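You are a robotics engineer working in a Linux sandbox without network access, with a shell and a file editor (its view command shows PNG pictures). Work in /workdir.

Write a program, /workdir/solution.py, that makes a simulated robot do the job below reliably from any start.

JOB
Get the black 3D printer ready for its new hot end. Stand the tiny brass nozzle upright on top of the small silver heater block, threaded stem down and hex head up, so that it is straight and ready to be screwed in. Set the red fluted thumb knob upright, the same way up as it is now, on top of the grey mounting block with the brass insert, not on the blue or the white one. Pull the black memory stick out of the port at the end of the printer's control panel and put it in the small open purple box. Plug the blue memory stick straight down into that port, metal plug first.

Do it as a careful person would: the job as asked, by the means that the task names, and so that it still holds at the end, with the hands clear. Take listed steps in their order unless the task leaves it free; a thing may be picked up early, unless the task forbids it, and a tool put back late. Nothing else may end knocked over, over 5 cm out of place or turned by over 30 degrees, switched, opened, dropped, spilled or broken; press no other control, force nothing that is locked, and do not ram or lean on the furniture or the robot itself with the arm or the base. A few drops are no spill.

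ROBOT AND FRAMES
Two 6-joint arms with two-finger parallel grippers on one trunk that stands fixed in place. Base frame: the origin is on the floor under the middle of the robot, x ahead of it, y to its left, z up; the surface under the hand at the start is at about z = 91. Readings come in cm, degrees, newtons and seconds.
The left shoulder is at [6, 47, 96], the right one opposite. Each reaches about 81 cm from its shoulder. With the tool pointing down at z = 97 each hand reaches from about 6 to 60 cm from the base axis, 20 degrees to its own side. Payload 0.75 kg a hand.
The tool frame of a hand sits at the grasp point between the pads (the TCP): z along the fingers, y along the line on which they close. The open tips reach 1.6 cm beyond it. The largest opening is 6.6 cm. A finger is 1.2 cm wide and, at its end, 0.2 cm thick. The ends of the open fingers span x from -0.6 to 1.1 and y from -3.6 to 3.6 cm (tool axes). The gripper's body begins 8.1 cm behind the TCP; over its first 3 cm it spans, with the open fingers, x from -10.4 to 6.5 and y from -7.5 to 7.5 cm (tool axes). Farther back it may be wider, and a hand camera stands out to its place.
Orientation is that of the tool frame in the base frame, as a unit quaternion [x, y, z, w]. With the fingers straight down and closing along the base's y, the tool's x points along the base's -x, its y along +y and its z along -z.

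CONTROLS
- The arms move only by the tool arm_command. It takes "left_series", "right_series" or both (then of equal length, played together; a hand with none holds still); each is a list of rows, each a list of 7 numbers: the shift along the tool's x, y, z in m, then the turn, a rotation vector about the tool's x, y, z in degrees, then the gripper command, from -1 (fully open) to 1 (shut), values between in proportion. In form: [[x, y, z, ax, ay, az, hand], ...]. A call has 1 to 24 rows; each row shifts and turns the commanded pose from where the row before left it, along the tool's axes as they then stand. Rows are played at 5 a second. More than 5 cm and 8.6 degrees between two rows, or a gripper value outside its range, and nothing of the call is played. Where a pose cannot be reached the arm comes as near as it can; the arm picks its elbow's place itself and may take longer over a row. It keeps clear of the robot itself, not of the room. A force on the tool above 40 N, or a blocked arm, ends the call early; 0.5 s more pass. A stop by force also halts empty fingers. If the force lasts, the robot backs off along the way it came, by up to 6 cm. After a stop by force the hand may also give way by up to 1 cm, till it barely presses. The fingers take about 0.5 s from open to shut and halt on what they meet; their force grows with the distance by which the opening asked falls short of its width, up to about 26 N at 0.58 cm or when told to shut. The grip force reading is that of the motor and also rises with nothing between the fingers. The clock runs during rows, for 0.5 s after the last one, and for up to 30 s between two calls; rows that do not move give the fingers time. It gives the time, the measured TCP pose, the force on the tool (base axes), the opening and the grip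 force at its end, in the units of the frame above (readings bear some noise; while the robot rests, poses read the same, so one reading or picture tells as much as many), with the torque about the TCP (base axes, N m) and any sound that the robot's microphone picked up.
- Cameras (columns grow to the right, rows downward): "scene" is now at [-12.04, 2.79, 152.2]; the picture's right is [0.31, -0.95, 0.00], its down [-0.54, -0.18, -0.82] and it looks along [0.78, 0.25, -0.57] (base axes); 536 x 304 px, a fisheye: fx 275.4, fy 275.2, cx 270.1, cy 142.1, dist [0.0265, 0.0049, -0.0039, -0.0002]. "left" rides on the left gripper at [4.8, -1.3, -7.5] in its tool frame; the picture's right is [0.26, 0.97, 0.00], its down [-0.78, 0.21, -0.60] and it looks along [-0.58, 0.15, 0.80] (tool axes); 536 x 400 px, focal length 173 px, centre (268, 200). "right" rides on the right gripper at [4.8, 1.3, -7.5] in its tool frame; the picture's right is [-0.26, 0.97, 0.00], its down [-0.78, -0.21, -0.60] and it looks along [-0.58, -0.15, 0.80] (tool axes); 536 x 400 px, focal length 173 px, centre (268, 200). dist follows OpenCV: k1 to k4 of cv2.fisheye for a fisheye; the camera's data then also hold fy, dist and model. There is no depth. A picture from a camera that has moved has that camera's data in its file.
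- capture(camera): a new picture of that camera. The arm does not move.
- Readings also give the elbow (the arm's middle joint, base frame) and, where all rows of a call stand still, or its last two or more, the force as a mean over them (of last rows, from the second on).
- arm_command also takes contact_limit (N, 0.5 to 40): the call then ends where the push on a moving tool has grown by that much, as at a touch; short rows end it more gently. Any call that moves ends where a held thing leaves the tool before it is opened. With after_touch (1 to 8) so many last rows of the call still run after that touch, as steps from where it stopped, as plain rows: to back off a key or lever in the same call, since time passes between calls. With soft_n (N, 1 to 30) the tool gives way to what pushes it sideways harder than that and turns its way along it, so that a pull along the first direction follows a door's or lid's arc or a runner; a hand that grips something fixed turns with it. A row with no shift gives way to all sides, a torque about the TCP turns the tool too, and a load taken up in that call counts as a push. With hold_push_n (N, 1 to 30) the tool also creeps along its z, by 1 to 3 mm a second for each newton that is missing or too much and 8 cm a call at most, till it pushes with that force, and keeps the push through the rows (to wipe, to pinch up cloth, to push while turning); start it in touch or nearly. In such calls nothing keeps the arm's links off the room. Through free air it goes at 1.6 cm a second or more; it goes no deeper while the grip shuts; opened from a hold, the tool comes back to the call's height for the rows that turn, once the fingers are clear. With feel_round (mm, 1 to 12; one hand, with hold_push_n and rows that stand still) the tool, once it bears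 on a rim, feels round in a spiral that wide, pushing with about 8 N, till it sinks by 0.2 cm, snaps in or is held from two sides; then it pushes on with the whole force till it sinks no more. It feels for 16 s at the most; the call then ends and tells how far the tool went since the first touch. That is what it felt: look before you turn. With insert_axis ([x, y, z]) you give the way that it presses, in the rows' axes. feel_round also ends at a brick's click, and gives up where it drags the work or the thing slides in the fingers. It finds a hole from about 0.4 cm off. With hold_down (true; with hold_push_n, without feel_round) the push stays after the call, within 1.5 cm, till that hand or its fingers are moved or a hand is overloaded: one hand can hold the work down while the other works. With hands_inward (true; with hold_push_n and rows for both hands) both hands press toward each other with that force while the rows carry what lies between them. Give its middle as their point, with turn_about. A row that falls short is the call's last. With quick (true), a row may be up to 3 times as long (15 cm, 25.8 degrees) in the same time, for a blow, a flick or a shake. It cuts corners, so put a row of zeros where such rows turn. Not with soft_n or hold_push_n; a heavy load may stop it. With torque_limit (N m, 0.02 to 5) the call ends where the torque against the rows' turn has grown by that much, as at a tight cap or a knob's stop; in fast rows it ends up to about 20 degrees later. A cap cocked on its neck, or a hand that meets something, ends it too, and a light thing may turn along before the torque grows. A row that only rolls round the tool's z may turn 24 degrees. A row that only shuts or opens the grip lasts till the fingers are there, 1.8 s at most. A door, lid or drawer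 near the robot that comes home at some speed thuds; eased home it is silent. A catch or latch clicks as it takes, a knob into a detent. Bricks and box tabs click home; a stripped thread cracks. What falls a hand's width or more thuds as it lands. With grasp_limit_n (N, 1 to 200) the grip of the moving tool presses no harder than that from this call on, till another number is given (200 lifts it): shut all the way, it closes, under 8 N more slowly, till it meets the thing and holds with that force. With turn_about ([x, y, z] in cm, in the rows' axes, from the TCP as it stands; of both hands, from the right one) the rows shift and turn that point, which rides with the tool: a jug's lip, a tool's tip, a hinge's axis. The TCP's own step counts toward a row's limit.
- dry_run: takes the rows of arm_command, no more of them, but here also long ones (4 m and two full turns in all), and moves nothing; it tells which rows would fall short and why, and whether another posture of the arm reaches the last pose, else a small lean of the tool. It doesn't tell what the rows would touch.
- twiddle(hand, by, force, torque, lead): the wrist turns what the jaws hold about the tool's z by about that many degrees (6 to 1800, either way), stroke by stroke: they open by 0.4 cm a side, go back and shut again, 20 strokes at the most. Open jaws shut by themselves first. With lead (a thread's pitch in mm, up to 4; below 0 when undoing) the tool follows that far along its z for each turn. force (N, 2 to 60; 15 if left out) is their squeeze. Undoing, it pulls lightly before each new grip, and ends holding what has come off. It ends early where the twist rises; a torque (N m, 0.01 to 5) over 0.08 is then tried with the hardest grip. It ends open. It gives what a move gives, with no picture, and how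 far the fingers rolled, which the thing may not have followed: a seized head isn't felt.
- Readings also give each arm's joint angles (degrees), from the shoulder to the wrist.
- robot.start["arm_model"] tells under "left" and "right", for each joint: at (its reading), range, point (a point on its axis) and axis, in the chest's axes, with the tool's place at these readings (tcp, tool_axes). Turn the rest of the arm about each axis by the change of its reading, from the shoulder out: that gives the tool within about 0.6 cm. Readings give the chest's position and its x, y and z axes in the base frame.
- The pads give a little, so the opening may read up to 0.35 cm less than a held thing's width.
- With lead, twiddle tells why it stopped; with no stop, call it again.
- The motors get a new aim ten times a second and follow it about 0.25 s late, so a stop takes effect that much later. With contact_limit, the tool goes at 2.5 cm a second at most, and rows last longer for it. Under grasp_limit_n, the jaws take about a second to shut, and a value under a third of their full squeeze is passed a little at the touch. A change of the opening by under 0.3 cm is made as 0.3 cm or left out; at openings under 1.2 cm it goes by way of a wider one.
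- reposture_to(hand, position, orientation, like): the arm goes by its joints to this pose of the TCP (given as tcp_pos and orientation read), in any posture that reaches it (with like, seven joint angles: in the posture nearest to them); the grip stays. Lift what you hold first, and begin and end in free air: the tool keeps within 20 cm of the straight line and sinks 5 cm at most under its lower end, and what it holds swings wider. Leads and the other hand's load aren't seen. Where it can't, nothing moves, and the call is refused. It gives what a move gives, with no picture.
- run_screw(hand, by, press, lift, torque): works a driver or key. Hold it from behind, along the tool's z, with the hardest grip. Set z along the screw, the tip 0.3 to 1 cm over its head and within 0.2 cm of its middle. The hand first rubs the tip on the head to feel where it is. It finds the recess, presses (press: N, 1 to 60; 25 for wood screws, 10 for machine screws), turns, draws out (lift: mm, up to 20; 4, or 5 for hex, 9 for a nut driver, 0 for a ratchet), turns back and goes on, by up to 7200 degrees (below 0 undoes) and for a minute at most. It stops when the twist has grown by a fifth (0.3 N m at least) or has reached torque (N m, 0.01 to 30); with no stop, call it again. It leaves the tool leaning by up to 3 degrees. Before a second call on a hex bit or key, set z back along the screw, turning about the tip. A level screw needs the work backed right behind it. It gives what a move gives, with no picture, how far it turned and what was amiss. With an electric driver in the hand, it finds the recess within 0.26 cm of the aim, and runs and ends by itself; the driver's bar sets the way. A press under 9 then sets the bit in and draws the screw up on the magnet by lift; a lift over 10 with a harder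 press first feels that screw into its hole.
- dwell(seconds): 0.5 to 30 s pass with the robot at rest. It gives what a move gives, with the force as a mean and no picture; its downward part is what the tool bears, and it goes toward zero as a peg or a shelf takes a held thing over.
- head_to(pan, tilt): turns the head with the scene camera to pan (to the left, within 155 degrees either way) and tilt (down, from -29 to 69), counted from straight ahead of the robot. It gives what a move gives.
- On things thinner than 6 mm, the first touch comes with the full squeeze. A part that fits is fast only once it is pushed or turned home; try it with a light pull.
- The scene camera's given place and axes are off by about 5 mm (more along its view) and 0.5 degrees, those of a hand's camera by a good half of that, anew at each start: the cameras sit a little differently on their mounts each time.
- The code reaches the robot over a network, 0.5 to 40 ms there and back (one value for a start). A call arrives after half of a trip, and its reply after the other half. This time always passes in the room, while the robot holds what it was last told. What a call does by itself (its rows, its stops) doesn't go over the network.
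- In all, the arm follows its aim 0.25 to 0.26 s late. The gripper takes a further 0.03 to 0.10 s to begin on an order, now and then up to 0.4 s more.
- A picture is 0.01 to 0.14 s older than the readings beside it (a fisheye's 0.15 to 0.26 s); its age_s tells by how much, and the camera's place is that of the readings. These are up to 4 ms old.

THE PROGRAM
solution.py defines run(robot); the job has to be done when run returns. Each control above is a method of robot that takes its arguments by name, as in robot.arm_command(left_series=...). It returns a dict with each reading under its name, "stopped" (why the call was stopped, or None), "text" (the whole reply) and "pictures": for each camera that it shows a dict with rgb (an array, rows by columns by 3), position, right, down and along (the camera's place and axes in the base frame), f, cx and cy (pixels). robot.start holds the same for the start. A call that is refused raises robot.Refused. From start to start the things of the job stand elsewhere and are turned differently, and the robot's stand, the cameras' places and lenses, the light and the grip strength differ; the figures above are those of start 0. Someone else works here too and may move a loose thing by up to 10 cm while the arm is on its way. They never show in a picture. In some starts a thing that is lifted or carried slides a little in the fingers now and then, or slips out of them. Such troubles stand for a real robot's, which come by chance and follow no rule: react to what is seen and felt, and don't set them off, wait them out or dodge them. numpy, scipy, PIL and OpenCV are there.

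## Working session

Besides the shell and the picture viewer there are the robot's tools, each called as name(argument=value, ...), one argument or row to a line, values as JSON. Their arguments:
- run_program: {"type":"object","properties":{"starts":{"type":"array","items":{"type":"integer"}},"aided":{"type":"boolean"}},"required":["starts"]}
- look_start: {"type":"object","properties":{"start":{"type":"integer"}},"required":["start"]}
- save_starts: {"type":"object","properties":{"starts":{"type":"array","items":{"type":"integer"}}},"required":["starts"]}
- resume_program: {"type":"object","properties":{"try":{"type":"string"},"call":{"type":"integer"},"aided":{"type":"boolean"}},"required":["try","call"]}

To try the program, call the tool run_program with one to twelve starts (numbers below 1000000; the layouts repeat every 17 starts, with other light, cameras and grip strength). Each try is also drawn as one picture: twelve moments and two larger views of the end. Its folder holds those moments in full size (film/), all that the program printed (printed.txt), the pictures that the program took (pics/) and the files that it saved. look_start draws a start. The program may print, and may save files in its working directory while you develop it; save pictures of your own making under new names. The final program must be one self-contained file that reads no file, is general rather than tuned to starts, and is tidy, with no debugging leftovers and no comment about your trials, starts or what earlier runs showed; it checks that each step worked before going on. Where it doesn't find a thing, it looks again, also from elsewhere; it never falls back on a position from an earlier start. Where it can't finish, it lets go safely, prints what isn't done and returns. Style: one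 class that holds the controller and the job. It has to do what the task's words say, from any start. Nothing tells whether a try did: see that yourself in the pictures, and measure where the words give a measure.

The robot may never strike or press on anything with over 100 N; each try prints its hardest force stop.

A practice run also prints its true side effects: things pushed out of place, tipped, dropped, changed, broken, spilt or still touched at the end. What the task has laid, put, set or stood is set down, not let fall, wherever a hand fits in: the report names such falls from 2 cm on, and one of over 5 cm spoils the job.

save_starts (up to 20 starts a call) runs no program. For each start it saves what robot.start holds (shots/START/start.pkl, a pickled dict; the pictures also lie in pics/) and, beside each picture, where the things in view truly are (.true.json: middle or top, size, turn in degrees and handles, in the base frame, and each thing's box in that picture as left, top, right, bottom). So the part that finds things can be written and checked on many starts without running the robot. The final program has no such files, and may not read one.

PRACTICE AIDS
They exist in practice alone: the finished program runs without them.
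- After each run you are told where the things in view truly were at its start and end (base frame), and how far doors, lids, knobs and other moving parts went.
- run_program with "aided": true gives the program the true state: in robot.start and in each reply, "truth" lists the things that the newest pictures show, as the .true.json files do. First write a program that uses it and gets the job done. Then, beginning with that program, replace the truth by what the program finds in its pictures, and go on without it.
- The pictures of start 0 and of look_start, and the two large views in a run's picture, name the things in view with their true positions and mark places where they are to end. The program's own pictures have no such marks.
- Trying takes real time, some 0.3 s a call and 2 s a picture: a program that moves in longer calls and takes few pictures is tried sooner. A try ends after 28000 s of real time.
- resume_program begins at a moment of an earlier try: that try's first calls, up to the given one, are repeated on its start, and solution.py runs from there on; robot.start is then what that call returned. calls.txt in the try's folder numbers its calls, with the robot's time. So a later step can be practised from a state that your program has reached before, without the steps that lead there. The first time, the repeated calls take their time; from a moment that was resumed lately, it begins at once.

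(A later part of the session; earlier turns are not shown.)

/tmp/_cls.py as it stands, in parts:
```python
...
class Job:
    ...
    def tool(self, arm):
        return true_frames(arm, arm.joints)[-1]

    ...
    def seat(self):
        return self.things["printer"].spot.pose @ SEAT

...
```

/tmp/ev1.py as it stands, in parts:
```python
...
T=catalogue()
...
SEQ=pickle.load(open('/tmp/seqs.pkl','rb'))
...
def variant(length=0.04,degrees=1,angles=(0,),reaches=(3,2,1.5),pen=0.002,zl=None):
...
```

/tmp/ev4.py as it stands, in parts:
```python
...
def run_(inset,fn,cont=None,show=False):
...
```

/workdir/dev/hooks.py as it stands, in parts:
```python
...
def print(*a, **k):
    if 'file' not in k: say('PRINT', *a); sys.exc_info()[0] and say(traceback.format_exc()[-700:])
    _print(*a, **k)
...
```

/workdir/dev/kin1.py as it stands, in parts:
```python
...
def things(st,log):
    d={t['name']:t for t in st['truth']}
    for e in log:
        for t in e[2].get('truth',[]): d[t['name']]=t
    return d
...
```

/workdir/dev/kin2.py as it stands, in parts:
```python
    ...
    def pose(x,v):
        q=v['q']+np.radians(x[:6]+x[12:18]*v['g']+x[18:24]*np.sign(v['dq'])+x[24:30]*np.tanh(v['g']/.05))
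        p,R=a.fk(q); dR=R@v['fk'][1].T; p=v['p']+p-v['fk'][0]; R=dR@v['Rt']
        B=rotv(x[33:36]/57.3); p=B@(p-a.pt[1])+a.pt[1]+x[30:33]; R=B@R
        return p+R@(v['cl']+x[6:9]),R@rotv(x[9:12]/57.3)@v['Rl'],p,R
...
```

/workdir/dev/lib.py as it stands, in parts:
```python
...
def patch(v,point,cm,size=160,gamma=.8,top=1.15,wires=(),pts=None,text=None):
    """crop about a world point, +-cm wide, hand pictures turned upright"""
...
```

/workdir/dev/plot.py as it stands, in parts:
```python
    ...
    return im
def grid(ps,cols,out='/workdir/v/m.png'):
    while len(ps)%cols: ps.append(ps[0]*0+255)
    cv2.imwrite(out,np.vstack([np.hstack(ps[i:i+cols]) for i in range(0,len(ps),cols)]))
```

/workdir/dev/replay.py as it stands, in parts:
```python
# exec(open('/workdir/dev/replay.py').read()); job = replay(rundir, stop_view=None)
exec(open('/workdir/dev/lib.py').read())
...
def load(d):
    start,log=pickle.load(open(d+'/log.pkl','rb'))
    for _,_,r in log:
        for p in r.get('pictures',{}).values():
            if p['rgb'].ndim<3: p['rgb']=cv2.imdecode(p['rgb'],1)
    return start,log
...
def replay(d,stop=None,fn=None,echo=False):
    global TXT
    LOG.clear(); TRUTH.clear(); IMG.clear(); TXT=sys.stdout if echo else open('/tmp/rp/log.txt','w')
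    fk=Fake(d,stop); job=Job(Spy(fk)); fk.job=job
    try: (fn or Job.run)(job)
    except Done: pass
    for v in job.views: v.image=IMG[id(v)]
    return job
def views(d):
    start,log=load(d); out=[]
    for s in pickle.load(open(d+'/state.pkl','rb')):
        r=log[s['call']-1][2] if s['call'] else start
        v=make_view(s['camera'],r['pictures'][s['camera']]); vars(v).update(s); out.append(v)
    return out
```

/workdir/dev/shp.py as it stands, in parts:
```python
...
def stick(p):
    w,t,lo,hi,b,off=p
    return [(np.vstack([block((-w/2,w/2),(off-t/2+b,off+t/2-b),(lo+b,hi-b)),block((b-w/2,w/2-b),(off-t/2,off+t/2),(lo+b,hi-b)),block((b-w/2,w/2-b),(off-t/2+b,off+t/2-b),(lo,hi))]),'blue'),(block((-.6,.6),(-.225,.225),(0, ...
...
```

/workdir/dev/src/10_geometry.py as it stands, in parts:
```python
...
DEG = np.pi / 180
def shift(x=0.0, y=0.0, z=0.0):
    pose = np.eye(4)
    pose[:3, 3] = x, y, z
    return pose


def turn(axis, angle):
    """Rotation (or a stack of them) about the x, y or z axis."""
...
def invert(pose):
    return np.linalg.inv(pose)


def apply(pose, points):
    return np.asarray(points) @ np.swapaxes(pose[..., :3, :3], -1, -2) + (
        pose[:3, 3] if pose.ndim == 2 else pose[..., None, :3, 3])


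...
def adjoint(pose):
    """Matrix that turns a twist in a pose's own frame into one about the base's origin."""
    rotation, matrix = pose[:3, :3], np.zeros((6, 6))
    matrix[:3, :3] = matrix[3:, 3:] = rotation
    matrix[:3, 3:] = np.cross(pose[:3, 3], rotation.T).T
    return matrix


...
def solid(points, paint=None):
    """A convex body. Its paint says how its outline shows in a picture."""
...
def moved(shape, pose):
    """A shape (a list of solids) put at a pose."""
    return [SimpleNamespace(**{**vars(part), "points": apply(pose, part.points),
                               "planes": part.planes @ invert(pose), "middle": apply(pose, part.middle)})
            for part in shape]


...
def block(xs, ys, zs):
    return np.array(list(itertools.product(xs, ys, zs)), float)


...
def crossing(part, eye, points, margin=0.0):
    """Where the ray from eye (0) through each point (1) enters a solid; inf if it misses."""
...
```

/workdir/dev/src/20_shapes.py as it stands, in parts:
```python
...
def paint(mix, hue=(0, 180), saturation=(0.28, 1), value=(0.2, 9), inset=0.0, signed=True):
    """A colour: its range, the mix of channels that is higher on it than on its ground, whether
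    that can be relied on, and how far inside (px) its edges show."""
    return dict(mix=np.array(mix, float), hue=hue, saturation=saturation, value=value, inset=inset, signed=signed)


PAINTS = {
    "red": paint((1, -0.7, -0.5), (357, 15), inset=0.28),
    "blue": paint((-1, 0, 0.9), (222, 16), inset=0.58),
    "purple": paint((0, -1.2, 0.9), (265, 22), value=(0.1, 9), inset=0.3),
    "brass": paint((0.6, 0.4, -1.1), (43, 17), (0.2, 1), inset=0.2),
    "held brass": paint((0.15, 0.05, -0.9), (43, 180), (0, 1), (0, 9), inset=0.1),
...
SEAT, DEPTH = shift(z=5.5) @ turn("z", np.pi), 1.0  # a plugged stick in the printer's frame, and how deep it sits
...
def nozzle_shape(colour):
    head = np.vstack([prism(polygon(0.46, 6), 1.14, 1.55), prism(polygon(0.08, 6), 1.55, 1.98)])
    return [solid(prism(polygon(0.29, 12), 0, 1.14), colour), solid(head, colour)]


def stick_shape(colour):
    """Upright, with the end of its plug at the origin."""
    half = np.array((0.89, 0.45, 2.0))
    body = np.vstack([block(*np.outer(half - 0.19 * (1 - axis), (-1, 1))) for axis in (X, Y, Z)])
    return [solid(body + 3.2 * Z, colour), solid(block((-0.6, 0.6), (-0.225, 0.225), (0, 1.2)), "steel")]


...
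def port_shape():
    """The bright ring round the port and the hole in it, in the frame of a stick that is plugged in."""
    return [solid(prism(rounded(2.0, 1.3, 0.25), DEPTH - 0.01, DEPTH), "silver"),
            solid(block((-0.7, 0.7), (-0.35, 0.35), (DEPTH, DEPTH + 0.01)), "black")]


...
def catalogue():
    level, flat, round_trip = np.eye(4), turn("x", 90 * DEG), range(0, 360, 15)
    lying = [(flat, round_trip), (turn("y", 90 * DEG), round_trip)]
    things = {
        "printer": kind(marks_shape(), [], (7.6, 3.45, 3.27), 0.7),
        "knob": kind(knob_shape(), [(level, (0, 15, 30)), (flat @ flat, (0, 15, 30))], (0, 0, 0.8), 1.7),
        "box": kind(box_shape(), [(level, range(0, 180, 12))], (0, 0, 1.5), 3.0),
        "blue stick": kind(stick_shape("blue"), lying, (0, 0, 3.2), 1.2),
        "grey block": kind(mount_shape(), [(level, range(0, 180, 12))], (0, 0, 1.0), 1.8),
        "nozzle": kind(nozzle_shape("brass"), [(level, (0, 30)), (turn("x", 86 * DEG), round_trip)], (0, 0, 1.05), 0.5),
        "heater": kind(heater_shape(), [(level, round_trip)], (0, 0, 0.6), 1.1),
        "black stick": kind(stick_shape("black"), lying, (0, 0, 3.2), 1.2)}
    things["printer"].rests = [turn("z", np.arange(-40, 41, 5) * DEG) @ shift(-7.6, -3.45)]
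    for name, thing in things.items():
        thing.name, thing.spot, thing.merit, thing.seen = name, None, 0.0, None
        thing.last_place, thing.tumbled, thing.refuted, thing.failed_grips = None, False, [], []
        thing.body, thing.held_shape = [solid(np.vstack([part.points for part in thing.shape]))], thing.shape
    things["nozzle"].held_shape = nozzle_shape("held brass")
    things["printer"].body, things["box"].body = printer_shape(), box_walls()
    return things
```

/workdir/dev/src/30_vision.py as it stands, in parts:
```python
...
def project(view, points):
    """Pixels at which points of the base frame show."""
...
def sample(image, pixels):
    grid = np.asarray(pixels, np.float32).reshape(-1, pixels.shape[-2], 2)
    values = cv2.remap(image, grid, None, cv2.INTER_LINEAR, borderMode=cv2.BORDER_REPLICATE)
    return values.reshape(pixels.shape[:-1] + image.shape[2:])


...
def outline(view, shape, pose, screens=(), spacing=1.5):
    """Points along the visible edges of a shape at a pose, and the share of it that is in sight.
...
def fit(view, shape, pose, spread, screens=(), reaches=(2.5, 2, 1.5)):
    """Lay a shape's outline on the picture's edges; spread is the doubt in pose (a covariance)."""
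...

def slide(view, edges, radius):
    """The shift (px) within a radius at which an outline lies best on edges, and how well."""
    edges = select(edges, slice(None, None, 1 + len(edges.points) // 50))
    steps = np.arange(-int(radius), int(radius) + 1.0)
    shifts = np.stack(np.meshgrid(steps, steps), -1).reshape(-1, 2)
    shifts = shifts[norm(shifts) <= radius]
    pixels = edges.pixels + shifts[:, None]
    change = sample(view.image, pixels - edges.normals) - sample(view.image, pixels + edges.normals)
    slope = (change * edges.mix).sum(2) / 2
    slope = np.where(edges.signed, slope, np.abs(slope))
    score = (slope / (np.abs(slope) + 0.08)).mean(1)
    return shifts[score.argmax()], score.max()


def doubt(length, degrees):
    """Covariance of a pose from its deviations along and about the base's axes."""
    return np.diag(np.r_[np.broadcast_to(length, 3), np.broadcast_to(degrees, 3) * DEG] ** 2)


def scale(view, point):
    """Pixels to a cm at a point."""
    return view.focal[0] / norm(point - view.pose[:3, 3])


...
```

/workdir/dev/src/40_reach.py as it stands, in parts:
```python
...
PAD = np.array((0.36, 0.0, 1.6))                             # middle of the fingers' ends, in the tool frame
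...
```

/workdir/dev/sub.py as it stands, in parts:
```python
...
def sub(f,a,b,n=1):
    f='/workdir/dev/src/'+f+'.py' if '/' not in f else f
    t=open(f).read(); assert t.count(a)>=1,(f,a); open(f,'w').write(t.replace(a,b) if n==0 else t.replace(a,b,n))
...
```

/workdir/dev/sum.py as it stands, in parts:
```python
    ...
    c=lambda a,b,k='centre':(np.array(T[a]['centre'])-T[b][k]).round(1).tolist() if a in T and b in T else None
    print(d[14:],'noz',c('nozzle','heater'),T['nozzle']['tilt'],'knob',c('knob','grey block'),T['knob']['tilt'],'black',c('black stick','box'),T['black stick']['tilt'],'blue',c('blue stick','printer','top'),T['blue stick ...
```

```bash
cd /workdir; cat > /tmp/ev5.py <<'E'
__name__='x'; exec(open('/tmp/ev1.py').read())
def plug_miss(view, seat, stick, lean=True):
    points = block(np.arange(-0.92, 0.93, 0.046), np.arange(-0.56, 0.57, 0.0467), [DEPTH])
    colours = sample(view.image, project(view, apply(seat, points))[None])[0]
    hole, eye = (np.abs(points[:, :2]) < (0.7, 0.35)).all(1), apply(invert(seat), view.pose[:3, 3])
    def unevenness(offset):
        regions = hole * 1
        for label, part in enumerate(stick.shape[::-1], 2):
            regions[crossing(part, eye - offset, points - offset) < 1] = label
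        return sum(colours[regions == label].var(0).sum() * np.sum(regions == label) for label in set(regions))
    return seat[:3, :3] @ min(block(np.arange(-0.7, 0.71, 0.05), np.arange(-0.4, 0.41, 0.05), [DEPTH]), key=unevenness)
E1=[];E2=[]
for d,s in SEQ:
    row=[]
    for v in s:
        t=v.truth['blue stick']; seat=v.things['printer']@SEAT
        if 97.3<t['foot_top_z'][0]<97.6:
            true=(np.array(t['centre'])-v.truth['printer']['top']+(2.6*np.sin(t['tilt']*DEG),0,-3.6))[:2]
            f=fit(v,port_shape(),seat,doubt((0.3,0.3,0.01),(0.1,0.1,0.5)),v.screens+moved(T['blue stick'].body,v.tool@v.load[1]),(3,2,1.5))
            t0=time.time();a=plug_miss(v,f.pose,T['blue stick'])[:2];t0=time.time()-t0; b=plug_miss(v,seat,T['blue stick'])[:2]
            E1.append(a-true);E2.append(b-true)
            row.append('%+.2f,%+.2f/%+.2f,%+.1f(%.2f)'%(*a,*true,f.score))
    print(d[-2:],' '.join(row))
print(np.mean(E1,0),np.std(E1,0),np.mean(E2,0),np.std(E2,0),t0)
E
time python3 /tmp/ev5.py
```

```text
17 +0.25,-0.00/+0.30,+0.0(0.88)
18 +0.20,-0.05/+0.15,+0.0(0.87) +0.20,-0.05/+0.15,+0.0(0.91)
19 
20 +0.45,+0.15/+0.39,+0.2(0.70) +0.30,+0.10/+0.39,+0.2(0.73) +0.05,-0.05/+0.19,+0.0(0.75) +0.10,+0.00/+0.28,+0.0(0.65) +0.15,+0.05/+0.34,+0.1(0.72) +0.10,+0.05/+0.33,+0.0(0.66) +0.25,+0.05/+0.48,+0.1(0.65) +0.00,+0.00/+0.18,+0.0(0.71) +0.25,+0.00/+0.53,+0.0(0.68) +0.05,+0.00/+0.28,+0.0(0.71) +0.20,+0.05/+0.43,+0.1(0.67) +0.20,+0.10/+0.43,+0.1(0.68) +0.30,+0.05/+0.57,+0.1(0.71) +0.40,+0.05/+0.67,+0.1(0.70) +0.15,+0.10/+0.52,+0.2(0.65) +0.10,-0.05/+0.37,+0.0(0.65)
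20 +0.70,+0.40/+0.05,+0.1(0.28)
21 +0.20,+0.15/+0.25,+0.1(0.72) +0.50,+0.05/+0.59,+0.0(0.80) +0.20,-0.15/+0.29,-0.2(0.87)
22 
23 +0.10,+0.15/+0.10,+0.1(0.92)
24 +0.15,+0.00/+0.19,+0.0(0.88) +0.15,-0.05/+0.34,-0.1(0.84)
27 
28 -0.00,-0.01/+0.15,+0.0(0.72)
29 +0.70,+0.25/-0.05,+0.1(0.12) +0.70,+0.15/-0.01,-0.1(0.09)
30 +0.05,-0.10/+0.19,-0.1(0.85) -0.05,+0.00/+0.14,+0.0(0.84) -0.00,+0.05/+0.24,+0.2(0.80) -0.00,+0.05/+0.28,+0.1(0.82) -0.00,+0.05/+0.28,+0.1(0.81) -0.00,+0.05/+0.33,+0.1(0.80) -0.00,+0.00/+0.33,+0.0(0.82) -0.00,+0.05/+0.23,+0.1(0.83) +0.30,+0.05/+0.53,+0.0(0.80) -0.00,+0.05/+0.33,+0.1(0.81) +0.15,+0.00/+0.43,+0.1(0.80) -0.00,+0.05/+0.33,+0.0(0.80) -0.00,+0.05/+0.37,+0.0(0.79)
30 
[-0.13  0.  ] [0.26 0.08] [-0.14 -0.  ] [0.26 0.1 ] 0.26184630393981934
real	0m23.387s
user	0m23.261s
sys	0m0.284s
```

```bash
cd /workdir; cat > /tmp/ev6.py <<'E'
__name__='x'; exec(open('/tmp/ev1.py').read())
RIM=[]
for d,s in SEQ:
    for v in s:
        t=v.truth['blue stick']; seat=v.things['printer']@SEAT
        if 97.3<t['foot_top_z'][0]<97.6:
            v.true=(np.array(t['centre'])-v.truth['printer']['top']+(2.6*np.sin(t['tilt']*DEG),0,-3.6))[:2]; v.d=d[-2:]; v.seat=seat; RIM.append(v)
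def test(name,fn,show=False):
    E=np.array([fn(v)[:2]-v.true for v in RIM]); low=np.array([v.tool[2,0]<0 for v in RIM])
    print(name,E[low].mean(0),E[low].std(0),'max',np.abs(E[low]).max(0),'high',E[~low].ravel())
    if show: print(' '.join('%s:%+.2f/%+.2f'%(v.d,e[0]+v.true[0],v.true[0]) for v,e in zip(RIM,E)))
def region(v,grey=True,blue=0.12):
    view,seat,stick=v,v.seat,T['blue stick']
    points = block(np.arange(-0.92, 0.93, 0.046), np.arange(-0.56, 0.57, 0.0467), [DEPTH])
    colours = sample(view.image, project(view, apply(seat, points))[None])[0]
    keep=colours[:,2]-colours[:,0]<blue
    points,colours=points[keep],colours[keep].mean(1,keepdims=True)**grey
    hole, eye = (np.abs(points[:, :2]) < (0.7, 0.35)).all(1), apply(invert(seat), view.pose[:3, 3])
    def unevenness(offset):
        regions = np.where(crossing(stick.shape[1], eye - offset, points - offset) < 1,2,hole)
        return sum(colours[regions == label].var(0).sum() * np.sum(regions == label) for label in set(regions))
    return seat[:3, :3] @ min(block(np.arange(-0.7, 0.71, 0.05), np.arange(-0.3, 0.31, 0.05), [DEPTH]), key=unevenness)
def cfit(v,shape,sy=0.15,deg=(2,4,4),starts=(0,),reaches=(4,3,2,1.5),screens=[]):
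    pad=v.tool@shift(*PAD-0.6*Z); fits=[]
    for a in starts:
        pose=pad@turn('y',a*DEG)@invert(pad)@v.tool@v.load[1]
        pose=shift(z=v.seat[2,3]+DEPTH-pose[2,3])@pose
        axes=adjoint(shift(*-pose[:3,3])@pad)
        fits.append(fit(v,shape,pose,axes@doubt((0.02,sy,0.02),deg)@axes.T,v.screens+moved(screens,pose),reaches))
    f=max(filter(None,fits),key=lambda f:f.support,default=None)
    return (f.pose if f else pose)[:3,3]-v.seat[:3,3]
if __name__=='x':
    test('stored',lambda v:(v.tool@v.load[1])[:3,3]-v.seat[:3,3])
    for g in (1,0.5,0.25): test('region %s'%g,lambda v:region(v,g),g==.5)
    S=T['blue stick'].shape
    test('cfit',lambda v:cfit(v,S))
    test('cfit multi',lambda v:cfit(v,S,starts=(0,-3,3,-6,6,-9,9),reaches=(2,1.5)),1)
    test('plug multi',lambda v:cfit(v,S[1:],0.05,(.4,4,.4),starts=(0,-3,3,-6,6,-9,9),reaches=(2,1.5),screens=S[:1]),1)
E
time python3 /tmp/ev6.py
```

```text
stored [-0.38 -0.  ] [0.18 0.05] max [0.81 0.13] high [ 0.11 -0.03  0.05 -0.04 -0.02  0.05]
region 1 [-0.32  0.  ] [0.22 0.09] max [0.72 0.29] high [-0.74  0.21 -0.25  0.15 -0.29  0.25]
region 0.5 [-0.24  0.02] [0.24 0.1 ] max [0.58 0.29] high [-0.74  0.21 -0.25  0.2  -0.29  0.25]
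17:+0.30/+0.30 18:-0.05/+0.15 18:-0.05/+0.15 20:+0.00/+0.39 20:+0.00/+0.39 20:-0.05/+0.19 20:-0.05/+0.28 20:-0.05/+0.34 20:-0.05/+0.33 20:-0.05/+0.48 20:-0.05/+0.18 20:-0.05/+0.53 20:-0.10/+0.28 20:-0.05/+0.43 20:+0.70/+0.43 20:+0.70/+0.57 20:+0.70/+0.67 20:-0.05/+0.52 20:-0.10/+0.37 20:-0.70/+0.05 21:+0.25/+0.25 21:+0.45/+0.59 21:+0.20/+0.29 23:+0.25/+0.10 24:+0.15/+0.19 24:+0.25/+0.34 28:+0.65/+0.15 29:-0.30/-0.05 29:-0.30/-0.01 30:+0.00/+0.19 30:-0.05/+0.14 30:-0.00/+0.24 30:-0.00/+0.28 30:-0.05/+0.28 30:-0.05/+0.33 30:-0.05/+0.33 30:-0.05/+0.23 30:-0.05/+0.53 30:-0.05/+0.33 30:-0.05/+0.43 30:-0.05/+0.33 30:-0.05/+0.37
region 0.25 [-0.24  0.01] [0.19 0.08] max [0.58 0.2 ] high [-0.74  0.21 -0.25  0.2  -0.29  0.3 ]
cfit [-0.39  0.  ] [0.21 0.06] max [0.96 0.16] high [ 0.1  -0.03  0.07 -0.09 -0.02  0.03]
cfit multi [-0.07 -0.03] [0.17 0.07] max [0.78 0.19] high [ 0.1  -0.04  0.06 -0.08 -0.02  0.03]
17:+0.30/+0.30 18:-0.07/+0.15 18:-0.08/+0.15 20:+0.44/+0.39 20:+0.39/+0.39 20:-0.06/+0.19 20:+0.28/+0.28 20:+0.29/+0.34 20:+0.12/+0.33 20:+0.44/+0.48 20:+0.19/+0.18 20:+0.48/+0.53 20:+0.25/+0.28 20:+0.37/+0.43 20:+0.44/+0.43 20:+0.55/+0.57 20:-0.11/+0.67 20:+0.46/+0.52 20:-0.08/+0.37 20:+0.15/+0.05 21:+0.20/+0.25 21:+0.44/+0.59 21:+0.18/+0.29 23:+0.21/+0.10 24:-0.14/+0.19 24:+0.27/+0.34 28:+0.19/+0.15 29:+0.01/-0.05 29:-0.03/-0.01 30:-0.02/+0.19 30:+0.21/+0.14 30:+0.34/+0.24 30:+0.32/+0.28 30:+0.33/+0.28 30:+0.38/+0.33 30:+0.38/+0.33 30:+0.26/+0.23 30:+0.60/+0.53 30:+0.32/+0.33 30:+0.42/+0.43 30:+0.30/+0.33 30:+0.39/+0.37
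plug multi [-0.33  0.02] [0.25 0.07] max [0.85 0.19] high [ 0.71 -0.04  0.68 -0.04  0.62  0.06]
17:-0.12/+0.30 18:-0.06/+0.15 18:-0.07/+0.15 20:+0.53/+0.39 20:-0.09/+0.39 20:-0.46/+0.19 20:-0.06/+0.28 20:-0.07/+0.34 20:-0.09/+0.33 20:-0.10/+0.48 20:-0.05/+0.18 20:-0.09/+0.53 20:-0.09/+0.28 20:-0.08/+0.43 20:+0.45/+0.43 20:+0.56/+0.57 20:-0.11/+0.67 20:+0.47/+0.52 20:-0.07/+0.37 20:+0.76/+0.05 21:+0.21/+0.25 21:-0.15/+0.59 21:+0.18/+0.29 23:+0.22/+0.10 24:-0.14/+0.19 24:-0.52/+0.34 28:-0.04/+0.15 29:+0.62/-0.05 29:+0.61/-0.01 30:+0.23/+0.19 30:-0.05/+0.14 30:+0.31/+0.24 30:-0.04/+0.28 30:-0.07/+0.28 30:-0.06/+0.33 30:-0.05/+0.33 30:-0.05/+0.23 30:-0.08/+0.53 30:-0.06/+0.33 30:-0.06/+0.43 30:-0.07/+0.33 30:-0.05/+0.37
real	0m13.434s
user	0m13.297s
sys	0m0.261s
```

```bash
cd /workdir; cat > /tmp/ev7.py <<'E'
src=open('/tmp/ev6.py').read(); exec(src[:src.index("if __name__=='x'")])
S0=T['blue stick'].shape
for inset in (0.58,0,-.3):
  for gain in (1,3):
    PAINTS['hb']=dict(PAINTS['blue'],inset=inset); PAINTS['hs']=dict(PAINTS['silver'],mix=PAINTS['silver']['mix']*gain)
    S=[solid(S0[0].points,'hb'),solid(S0[1].points,'hs')]
    print(inset,gain)
    test('  loose',lambda v:cfit(v,S,starts=(0,-3,3,-6,6,-9,9),reaches=(2,1.5)))
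    test('  tight',lambda v:cfit(v,S,0.04,(.4,2,.4),starts=(0,-3,3,-6,6,-9,9),reaches=(2,1.5)),inset==0)
test('plug multi',lambda v:cfit(v,S[1:],0.05,(.4,4,.4),starts=(0,-3,3,-6,6,-9,9),reaches=(2,1.5),screens=S[:1]),1)
E
time python3 /tmp/ev7.py
```

```text
0.58 1
  loose [ 0.   -0.09] [0.07 0.07] max [0.19 0.2 ] high [ 0.1  -0.04  0.06 -0.08 -0.02  0.03]
  tight [-0.01 -0.04] [0.06 0.06] max [0.21 0.17] high [ 0.11 -0.02  0.05 -0.05 -0.02  0.04]
0.58 3
  loose [ 0.   -0.08] [0.07 0.07] max [0.19 0.22] high [ 0.1  -0.04  0.06 -0.08 -0.02  0.03]
  tight [-0.02 -0.04] [0.07 0.06] max [0.22 0.17] high [ 0.11 -0.02  0.05 -0.05 -0.02  0.04]
0 1
  loose [ 0.01 -0.08] [0.04 0.06] max [0.14 0.21] high [ 0.06 -0.01  0.05 -0.07 -0.04  0.05]
  tight [-0.01 -0.03] [0.05 0.06] max [0.1  0.16] high [ 0.06 -0.02  0.02 -0.04 -0.04  0.04]
17:+0.23/+0.30 18:+0.22/+0.15 18:+0.17/+0.15 20:+0.50/+0.39 20:+0.37/+0.39 20:+0.17/+0.19 20:+0.32/+0.28 20:+0.36/+0.34 20:+0.32/+0.33 20:+0.46/+0.48 20:+0.25/+0.18 20:+0.50/+0.53 20:+0.27/+0.28 20:+0.40/+0.43 20:+0.40/+0.43 20:+0.51/+0.57 20:+0.66/+0.67 20:+0.43/+0.52 20:+0.30/+0.37 20:+0.10/+0.05 21:+0.19/+0.25 21:+0.52/+0.59 21:+0.19/+0.29 23:+0.17/+0.10 24:+0.11/+0.19 24:+0.24/+0.34 28:+0.18/+0.15 29:-0.03/-0.05 29:-0.05/-0.01 30:+0.16/+0.19 30:+0.11/+0.14 30:+0.26/+0.24 30:+0.31/+0.28 30:+0.27/+0.28 30:+0.34/+0.33 30:+0.36/+0.33 30:+0.18/+0.23 30:+0.55/+0.53 30:+0.32/+0.33 30:+0.43/+0.43 30:+0.34/+0.33 30:+0.34/+0.37
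0 3
  loose [-0.   -0.07] [0.05 0.06] max [0.15 0.21] high [ 0.06 -0.01  0.05 -0.07 -0.04  0.05]
  tight [-0.02 -0.03] [0.05 0.06] max [0.15 0.16] high [ 0.06 -0.02  0.02 -0.04 -0.04  0.04]
17:+0.23/+0.30 18:+0.18/+0.15 18:+0.14/+0.15 20:+0.49/+0.39 20:+0.37/+0.39 20:+0.17/+0.19 20:+0.33/+0.28 20:+0.37/+0.34 20:+0.32/+0.33 20:+0.46/+0.48 20:+0.21/+0.18 20:+0.46/+0.53 20:+0.22/+0.28 20:+0.40/+0.43 20:+0.41/+0.43 20:+0.52/+0.57 20:+0.67/+0.67 20:+0.44/+0.52 20:+0.31/+0.37 20:+0.10/+0.05 21:+0.18/+0.25 21:+0.44/+0.59 21:+0.19/+0.29 23:+0.17/+0.10 24:+0.12/+0.19 24:+0.25/+0.34 28:+0.17/+0.15 29:-0.03/-0.05 29:-0.05/-0.01 30:+0.17/+0.19 30:+0.12/+0.14 30:+0.29/+0.24 30:+0.27/+0.28 30:+0.28/+0.28 30:+0.36/+0.33 30:+0.30/+0.33 30:+0.19/+0.23 30:+0.60/+0.53 30:+0.26/+0.33 30:+0.38/+0.43 30:+0.34/+0.33 30:+0.35/+0.37
-0.3 1
  loose [ 0.01 -0.07] [0.06 0.06] max [0.26 0.22] high [ 0.05 -0.01 -0.22 -0.04 -0.45 -0.02]
  tight [-0.01 -0.03] [0.05 0.06] max [0.1  0.16] high [ 0.04 -0.02 -0.34 -0.07 -0.5   0.  ]
-0.3 3
  loose [ 0.   -0.07] [0.06 0.06] max [0.3  0.21] high [ 0.05 -0.01 -0.22 -0.04 -0.45 -0.02]
  tight [-0.05 -0.02] [0.19 0.06] max [0.9  0.16] high [ 0.04 -0.02 -0.34 -0.07 -0.5   0.  ]
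plug multi [-0.17 -0.04] [0.39 0.06] max [0.98 0.15] high [ 0.71 -0.04  0.68 -0.04  0.62  0.06]
17:+0.24/+0.30 18:+0.20/+0.15 18:+0.17/+0.15 20:+1.08/+0.39 20:+0.38/+0.39 20:+0.20/+0.19 20:-0.44/+0.28 20:-0.45/+0.34 20:-0.48/+0.33 20:+0.46/+0.48 20:-0.42/+0.18 20:-0.45/+0.53 20:-0.44/+0.28 20:+0.42/+0.43 20:+0.43/+0.43 20:-0.19/+0.57 20:+0.60/+0.67 20:+0.53/+0.52 20:-0.19/+0.37 20:+0.76/+0.05 21:+0.55/+0.25 21:+0.42/+0.59 21:+0.17/+0.29 23:+0.62/+0.10 24:-0.53/+0.19 24:-0.25/+0.34 28:+0.16/+0.15 29:+0.62/-0.05 29:+0.61/-0.01 30:+0.21/+0.19 30:+0.17/+0.14 30:+0.30/+0.24 30:+0.30/+0.28 30:+0.33/+0.28 30:+0.39/+0.33 30:+0.35/+0.33 30:+0.23/+0.23 30:+0.54/+0.53 30:+0.29/+0.33 30:+0.41/+0.43 30:+0.30/+0.33 30:-0.47/+0.37
real	0m13.308s
user	0m13.236s
sys	0m0.236s
```

```bash
cd /workdir; cat > /tmp/ev8.py <<'E'
src=open('/tmp/ev4.py').read(); exec(src[:src.index("for inset in")])
_ss=stick_shape
def stick_shape(c):
    s=_ss(c); return [s[0],solid(s[1].points,'silver')]
def cont(v,load,seat):
    pad=v.tool@shift(*PAD-0.6*Z); fits=[]
    for a in (0,-3,3,-6,6):
        pose=pad@turn('y',a*DEG)@invert(pad)@v.tool@load.pose
        pose=shift(z=seat[2,3]+DEPTH-pose[2,3])@pose
        axes=adjoint(shift(*-pose[:3,3])@pad)
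        fits.append(fit(v,load.thing.held_shape,pose,axes@doubt((0.02,.04,0.02),(.4,2,.4))@axes.T,v.screens,(2,1.5)))
    return max(filter(None,fits),key=lambda f:f.support).pose
run_(0,old); run_(0,old,cont,True)
run_(0,variant(degrees=2,angles=(0,-3,3),reaches=(2,1.5)),None,True)
run_(0,variant(degrees=2,angles=(0,-3,3),reaches=(2,1.5)),cont)
E
time python3 /tmp/ev8.py
```

```text
inset 0 first [-0.07  0.03  0.04]+-[0.11 0.06 0.12] post [-0.14 -0.04  0.06]+-[0.1  0.07 0.11] tilt 0.7+-1.0
17 -0.17>-0.07(-2/0)
18 +0.06>+0.05(-2/1) +0.02>+0.02(-1/1)
19 
20 +0.00>+0.12(-4/2) -0.01>-0.03(-3/2) +0.02>-0.05(-2/2) -0.04>+0.01(-5/4) -0.01>+0.00(-4/3) +0.07>+0.04(-5/5) -0.04>-0.01(-6/4) +0.06>+0.09(-6/4) +0.02>+0.01(-7/5) +0.08>-0.00(-5/4) -0.07>-0.00(-7/5) +0.04>+0.04(-8/5) -0.00>+0.03(-9/6) +0.07>+0.06(-9/6) +0.03>-0.06(-9/7) +0.01>-0.01(-8/6)
20 +0.08>+0.05(+1/1)
21 -0.20>-0.06(-1/1) -0.19>-0.18(-0/2) -0.16>-0.15(-0/2)
22 
23 -0.08>+0.05(-2/0)
24 -0.15>-0.03(-3/2) -0.11>-0.07(-4/3)
27 
28 -0.14>+0.09(-3/1)
29 +0.09>+0.03(-0/1) -0.06>-0.06(+2/2)
30 -0.18>-0.01(-3/2) +0.08>+0.06(-4/3) +0.02>+0.04(-4/3) +0.02>-0.01(-4/4) +0.01>-0.01(-5/4) +0.01>+0.04(-6/5) +0.03>+0.01(-6/5) -0.01>-0.02(-5/5) -0.02>+0.03(-6/5) -0.02>-0.02(-6/5) -0.01>-0.00(-6/5) +0.05>+0.02(-6/5) +0.06>+0.06(-7/6)
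30 
inset 0 first [-0.07  0.03  0.04]+-[0.11 0.06 0.12] post [ 0.   -0.06 -0.  ]+-[0.06 0.07 0.01] tilt -0.9+-1.3
17 -0.09>-0.13(-1/0)
18 +0.08>+0.07(-2/1) -0.03>+0.01(-1/1)
19 
20 +0.09>+0.07(-3/2) -0.05>-0.08(-2/2) -0.03>-0.04(-3/2) -0.05>-0.03(-4/4) -0.05>-0.01(-5/3) -0.00>-0.00(-6/5) -0.27>-0.21(-5/4) -0.05>-0.04(-6/4) -0.12>-0.15(-7/5) -0.06>-0.09(-6/4) -0.10>-0.13(-7/5) -0.08>-0.12(-7/5) -0.12>-0.10(-9/6) -0.29>-0.21(-8/6) -0.33>-0.25(-9/7) -0.13>-0.22(-8/6)
20 +0.08>+0.06(+1/1)
21 -0.12>-0.13(-1/1) -0.28>-0.27(-1/2) -0.27>-0.25(-1/2)
22 
23 -0.00>+0.04(-2/0)
24 -0.07>-0.08(-2/2) -0.30>-0.26(-2/3)
27 
28 -0.15>-0.14(+0/1)
29 +0.12>+0.01(+1/1) -0.08>-0.09(+3/2)
30 -0.21>-0.08(-2/2) -0.05>-0.01(-3/3) -0.08>-0.04(-5/3) -0.08>-0.06(-5/4) -0.07>-0.04(-6/4) -0.01>-0.01(-7/5) -0.07>-0.05(-7/5) -0.07>-0.06(-7/5) -0.07>-0.06(-7/5) -0.18>-0.10(-8/5) -0.13>-0.11(-7/5) -0.07>-0.10(-7/5) -0.06>-0.06(-8/6)
30 
inset 0 first [-0.03  0.03  0.08]+-[0.11 0.06 0.07] post [-0.09 -0.05  0.1 ]+-[0.09 0.07 0.07] tilt -1.0+-1.5
inset 0 first [-0.03  0.03  0.08]+-[0.11 0.06 0.07] post [ 0.   -0.06 -0.  ]+-[0.06 0.07 0.01] tilt -0.9+-1.4
real	0m25.845s
user	0m25.710s
sys	0m0.257s
```

```bash
cd /workdir; cat > /tmp/ev9.py <<'E'
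__name__='x'; exec(open('/tmp/ev1.py').read())
for d,s in SEQ:
    log=pickle.load(open(d+'/log.pkl','rb'))[1]; n=0
    for a,b in zip(s,s[1:]):
        if b.truth['blue stick']['foot_top_z'][0]<97.6 and n<3:
            n+=1
            C=a.tool@invert(tool(log[a.call-1][2],'right')); seat=a.things['printer']@SEAT
            pts=[(C@tool(log[k][2],'right')@a.load[1])[:3,3]-seat[:3,3]-Z for k in range(a.call,b.call-1)]
            print(d[-2:],b.call,'IN ' if b.truth['blue stick']['foot_top_z'][0]<97.3 else 'rim',' '.join('(%.0f %.0f %.0f)'%tuple(100*p) for p in pts))
E
python3 /tmp/ev9.py
```

```text
Traceback (most recent call last):
  File "/tmp/ev9.py", line 7, in <module>
    C=a.tool@invert(tool(log[a.call-1][2],'right')); seat=a.things['printer']@SEAT
                    ~~~~^^^^^^^^^^^^^^^^^^^^^^^^^^
  File "<string>", line 10, in tool
KeyError: 'right_orientation'
```

```bash
cd /workdir; sed -i 's/log\[a.call-1\]/log[a.call-2]/' /tmp/ev9.py; python3 /tmp/ev9.py
```

```text
17 138 rim (5 4 94) (2 -11 75) (-10 -25 48) (2 -14 49) (15 -8 6) (15 -8 6) (21 -3 5)
17 159 IN  (-14 -4 108) (-17 -8 34) (-14 -16 6) (-12 -14 5) (-10 -12 1) (-10 -8 -7) (-7 -10 -24) (-6 -6 -34) (-6 -5 -35) (-6 -9 -53) (-5 -8 -53) (-4 -7 -62)
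18 142 rim (13 -5 93) (-7 -4 86) (-15 7 61) (-3 -7 51) (7 -12 -3) (8 -12 -3) (13 -8 -4)
18 157 rim (6 -9 92) (-11 -2 77) (-4 -5 65) (7 -4 1) (7 -5 -0) (9 -4 -1)
18 179 IN  (4 2 100) (-3 -9 69) (-13 -17 33) (-2 -4 26) (1 -2 -5) (-1 -5 -25) (2 -2 -31) (1 -3 -40) (-0 -1 -58) (0 -1 -59) (4 -2 -96) (5 -2 -100) (5 -2 -100)
19 145 IN  (4 -3 109) (22 -13 21) (12 -9 6) (11 -9 6) (4 8 1) (9 13 1) (15 16 -8) (16 10 -27) (17 10 -28) (19 10 -46) (22 9 -73) (22 9 -75) (22 10 -95) (23 10 -95) (25 12 -95)
20 143 rim (14 -5 100) (7 -15 87) (-17 -32 16) (-10 -27 -11) (-1 -16 -5) (-1 -15 -6) (17 -17 -1) (26 -8 -1) (36 -1 -2) (37 -1 -3)
20 161 rim (-3 -8 79) (-9 -15 24) (9 4 34) (-3 -24 29) (-6 -23 41) (-3 -19 43) (25 -7 4) (27 -6 1) (28 -6 -0)
20 179 rim (-16 -18 85) (-2 -3 85) (4 -5 75) (3 -7 71) (-1 -12 71) (-3 -21 63) (-0 -24 -1) (2 -24 -1) (4 -23 -3)
20 471 rim (27 -14 113) (19 -27 79) (14 -35 72) (8 -26 69) (24 -8 70) (24 -13 11) (25 -12 10) (27 -11 10)
20 494 IN  (17 -24 97) (18 -29 53) (19 -32 31) (19 -32 27) (21 -20 11) (17 -24 -2) (22 -28 -21) (25 -26 -23) (30 -30 -44) (30 -30 -49) (30 -34 -70) (29 -31 -88) (29 -31 -89) (32 -31 -91)
21 152 rim (-13 3 78) (11 16 91) (10 14 90) (-13 16 83) (-9 -5 82) (-6 -9 60) (4 8 60) (11 20 13) (14 23 13) (15 24 13)
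21 168 IN  (-5 3 74) (-2 7 74) (-1 9 1) (4 17 -15) (8 19 -26) (7 18 -26) (7 17 -27)
21 185 rim (7 4 74) (36 1 77) (34 -8 75) (35 -8 75) (21 2 72) (30 14 21) (33 16 22) (34 16 22)
22 132 IN  (3 -15 86) (16 7 89) (2 -1 89) (6 -2 70) (17 -2 -11) (12 -0 -30) (12 -0 -39) (15 -2 -71) (18 -1 -78) (19 -1 -78)
23 144 rim (15 -1 89) (3 -17 67) (-4 0 53) (20 -9 64) (10 2 57) (16 15 7) (17 16 7) (17 16 7)
23 163 IN  (-14 6 79) (5 -5 87) (1 8 83) (-1 7 75) (0 -2 70) (1 -4 -1) (5 -6 -10) (6 -2 -28) (5 2 -33) (6 4 -36)
24 133 rim (1 0 112) (2 5 44) (5 10 8) (6 11 8) (9 12 8)
24 151 rim (-7 -2 114) (-11 3 104) (-8 25 46) (-14 19 33) (-2 5 34) (-2 5 33) (0 5 33) (6 6 33)
24 172 IN  (-11 6 118) (-29 11 101) (-26 18 65) (-20 19 -12) (-19 19 -15) (-20 21 -32) (-15 21 -60) (-15 24 -71) (-14 23 -81) (-10 24 -82) (-10 25 -82)
27 136 IN  (-14 9 120) (-11 11 13) (-11 9 -19) (-10 9 -29) (-10 3 -49) (-8 2 -56) (-7 3 -72) (-7 3 -76) (-5 1 -110) (-4 1 -110) (-4 1 -111)
28 169 rim (-10 5 117) (6 9 126) (0 -0 126) (0 -2 56) (-1 0 23) (1 2 23) (2 2 23)
28 190 IN  (-15 -0 127) (-15 4 17) (-8 6 5) (-7 9 -7) (-5 11 -12) (-2 9 -24) (-2 11 -41) (-6 12 -68) (-3 13 -80) (-4 13 -80) (-2 13 -80)
29 134 rim (-10 1 105) (-7 -7 17) (-3 2 16) (-1 3 16) (1 5 15)
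29 152 rim (8 -0 84) (3 -6 20) (13 5 21) (10 1 10) (9 -0 7) (-12 -8 0) (-8 -4 -12) (-8 -4 -12) (-7 -5 -12)
29 172 IN  (5 -5 91) (5 -5 87) (4 -3 66) (-2 4 -15) (6 6 -33) (7 2 -55) (8 2 -57) (11 -1 -71) (9 -1 -114) (10 -0 -115) (10 -0 -115)
30 137 rim (9 -18 128) (-8 -4 114) (-5 -7 99) (5 -0 102) (12 -1 54) (14 -4 51) (11 -19 8) (13 -17 8) (15 -18 8)
30 154 rim (-6 -14 80) (-6 -16 32) (5 -6 17) (1 -14 12) (2 -19 10) (2 -20 10) (3 -18 10)
30 172 rim (-15 -12 97) (-7 3 95) (-9 -9 81) (-5 -27 58) (-3 -23 24) (-6 -16 25) (0 1 16) (2 3 16) (2 3 16)
30 482 IN  (-3 -34 90) (1 -27 80) (23 -14 92) (15 -5 89) (11 -12 87) (11 -15 77) (5 -8 2) (11 -11 -17) (11 -11 -18) (8 -8 -29) (14 -10 -42) (12 -10 -74) (13 -9 -76) (13 -10 -76)
```

```bash
cd /workdir; cat > /tmp/d1.py <<'E'
exec(open('/workdir/dev/replay.py').read())
vs=views('/workdir/runs/014_start28'); T=catalogue(); out=[]
K=[v for v in vs if v.call==200][0].things
for v in vs:
    if v.call in (202,206,210,212,214,224):
        scr=v.screens+moved(T['printer'].body,K['printer'])+moved(T['grey block'].body,K['grey block'])
        e,vis=outline(v,T['knob'].shape,K['knob'],scr); e2,vis2=outline(v,T['knob'].shape,K['knob'],v.screens)
        f=fit(v,T['knob'].shape,K['knob'],doubt(.1,1),scr)
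        print(v.call,vis,vis2,scale(v,K['knob'][:3,3]),f and (f.score,f.support))
        out.append(patch(v,K['knob'][:3,3],7,400,text=str(v.call),wires=[(T['knob'].shape,K['knob']),(T['printer'].body,K['printer'],(0,0,255))]))
cv2.imwrite('/workdir/v/m.png',np.vstack([np.hstack(out[:3]),np.hstack(out[3:])]))
E
python3 /tmp/d1.py
```

```text
202 0.4126984126984127 0.4126984126984127 6.9540016518989844 (np.float64(0.7631908944799329), np.float64(0.8585897562899246))
206 1.0 1.0 6.050900909913635 (np.float64(0.885056661350203), np.float64(0.885056661350203))
210 1.0 1.0 9.300082616971482 (np.float64(0.9381964623098514), np.float64(0.9381964623098514))
212 1.0 1.0 6.742732980460217 (np.float64(0.9196284207212023), np.float64(0.9196284207212023))
214 1.0 1.0 6.912724856987995 (np.float64(0.9092930970378411), np.float64(0.9092930970378411))
224 1.0 1.0 4.774863197759494 (np.float64(0.9004376065636979), np.float64(0.9004376065636979))
```

View /workdir/v/m.png

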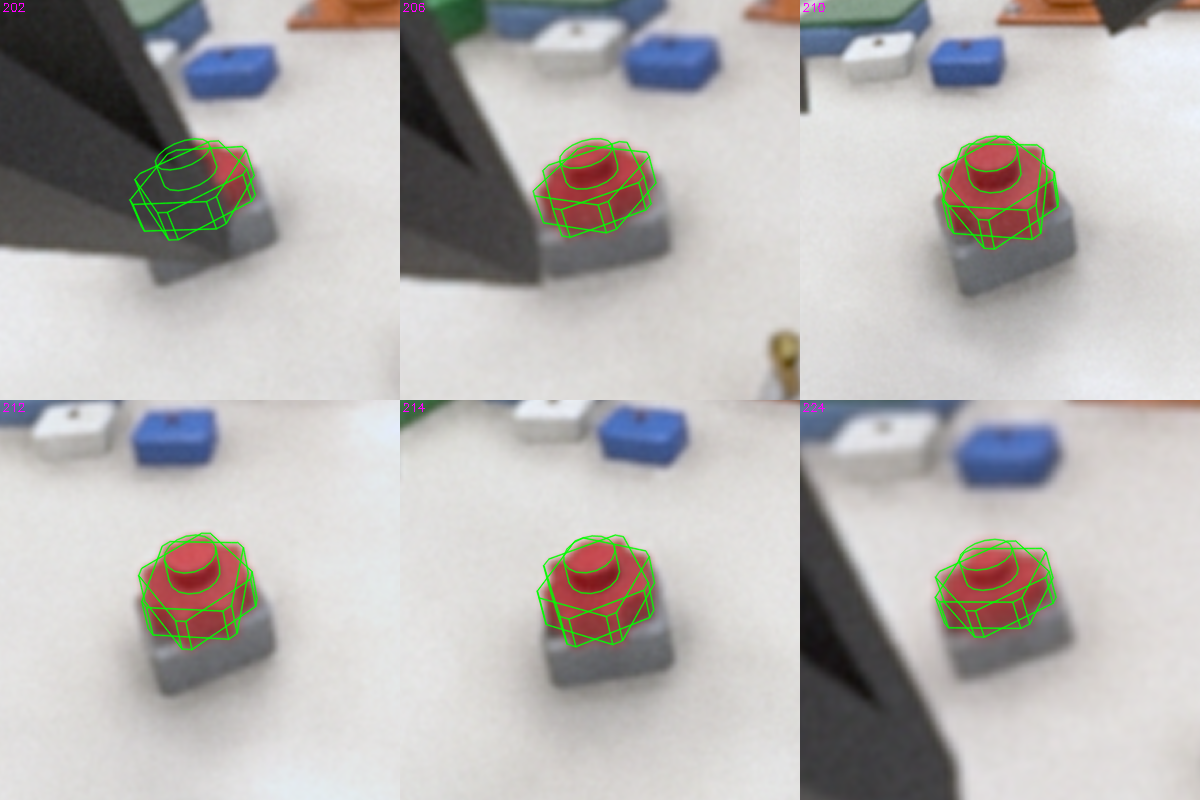

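```bash
cd /workdir; cat > /tmp/p1.py <<'E'
exec(open('dev/sub.py').read())
S='dev/src/'
sub('20_shapes.py','''    "purple": paint''','''    "held blue": paint((-1, 0, 0.9), (222, 16), inset=0.1),
    "purple": paint''')
sub('20_shapes.py','def stick_shape(colour):','def stick_shape(colour, metal="steel"):')
sub('20_shapes.py','(0, 1.2)), "steel")]','(0, 1.2)), metal)]')
sub('20_shapes.py','''    things["nozzle"].held_shape = nozzle_shape("held brass")
''','''    things["nozzle"].held_shape = nozzle_shape("held brass")
    things["blue stick"].held_shape = stick_shape("held blue", "silver")
''')
sub('30_vision.py','''def slide(view, edges, radius):''','''def fit_held(view, load, sunk, angle, length, degrees):
    """Fit a held thing as if it had sunk and swung between the pads, give or take a length and some degrees."""
    pad = view.tool @ shift(*PAD - 0.6 * Z)
    pose = shift(z=-sunk) @ pad @ turn("y", angle * DEG) @ invert(pad) @ view.tool @ load.pose
    axes = adjoint(shift(*-pose[:3, 3]) @ pad)
    spread = axes @ doubt((length, 0.035, length), (0.4, degrees, 0.4)) @ axes.T + doubt((0, 0, length), 0)
    return fit(view, load.thing.held_shape, pose, spread, view.screens, (3, 2, 1.5))


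def slide(view, edges, radius):''')
E
cat dev/sub.py
```

```text
import re
def sub(f,a,b,n=1):
    f='/workdir/dev/src/'+f+'.py' if '/' not in f else f
    t=open(f).read(); assert t.count(a)>=1,(f,a); open(f,'w').write(t.replace(a,b) if n==0 else t.replace(a,b,n))
def put(f,name,new):
    """replace the def `name` (function or method) by new text"""
    f='/workdir/dev/src/'+f+'.py'; t=open(f).read()
    m=re.search(r'^( *)def %s\(.*?(?=^\1(?:def |@|# -----)|\Z)'%name,t,re.S|re.M); assert m,name
    old=m.group(0); tail=old[len(old.rstrip('\n')):]
    open(f,'w').write(t[:m.start()]+(new.strip('\n')+tail if new else '')+t[m.end():])
```

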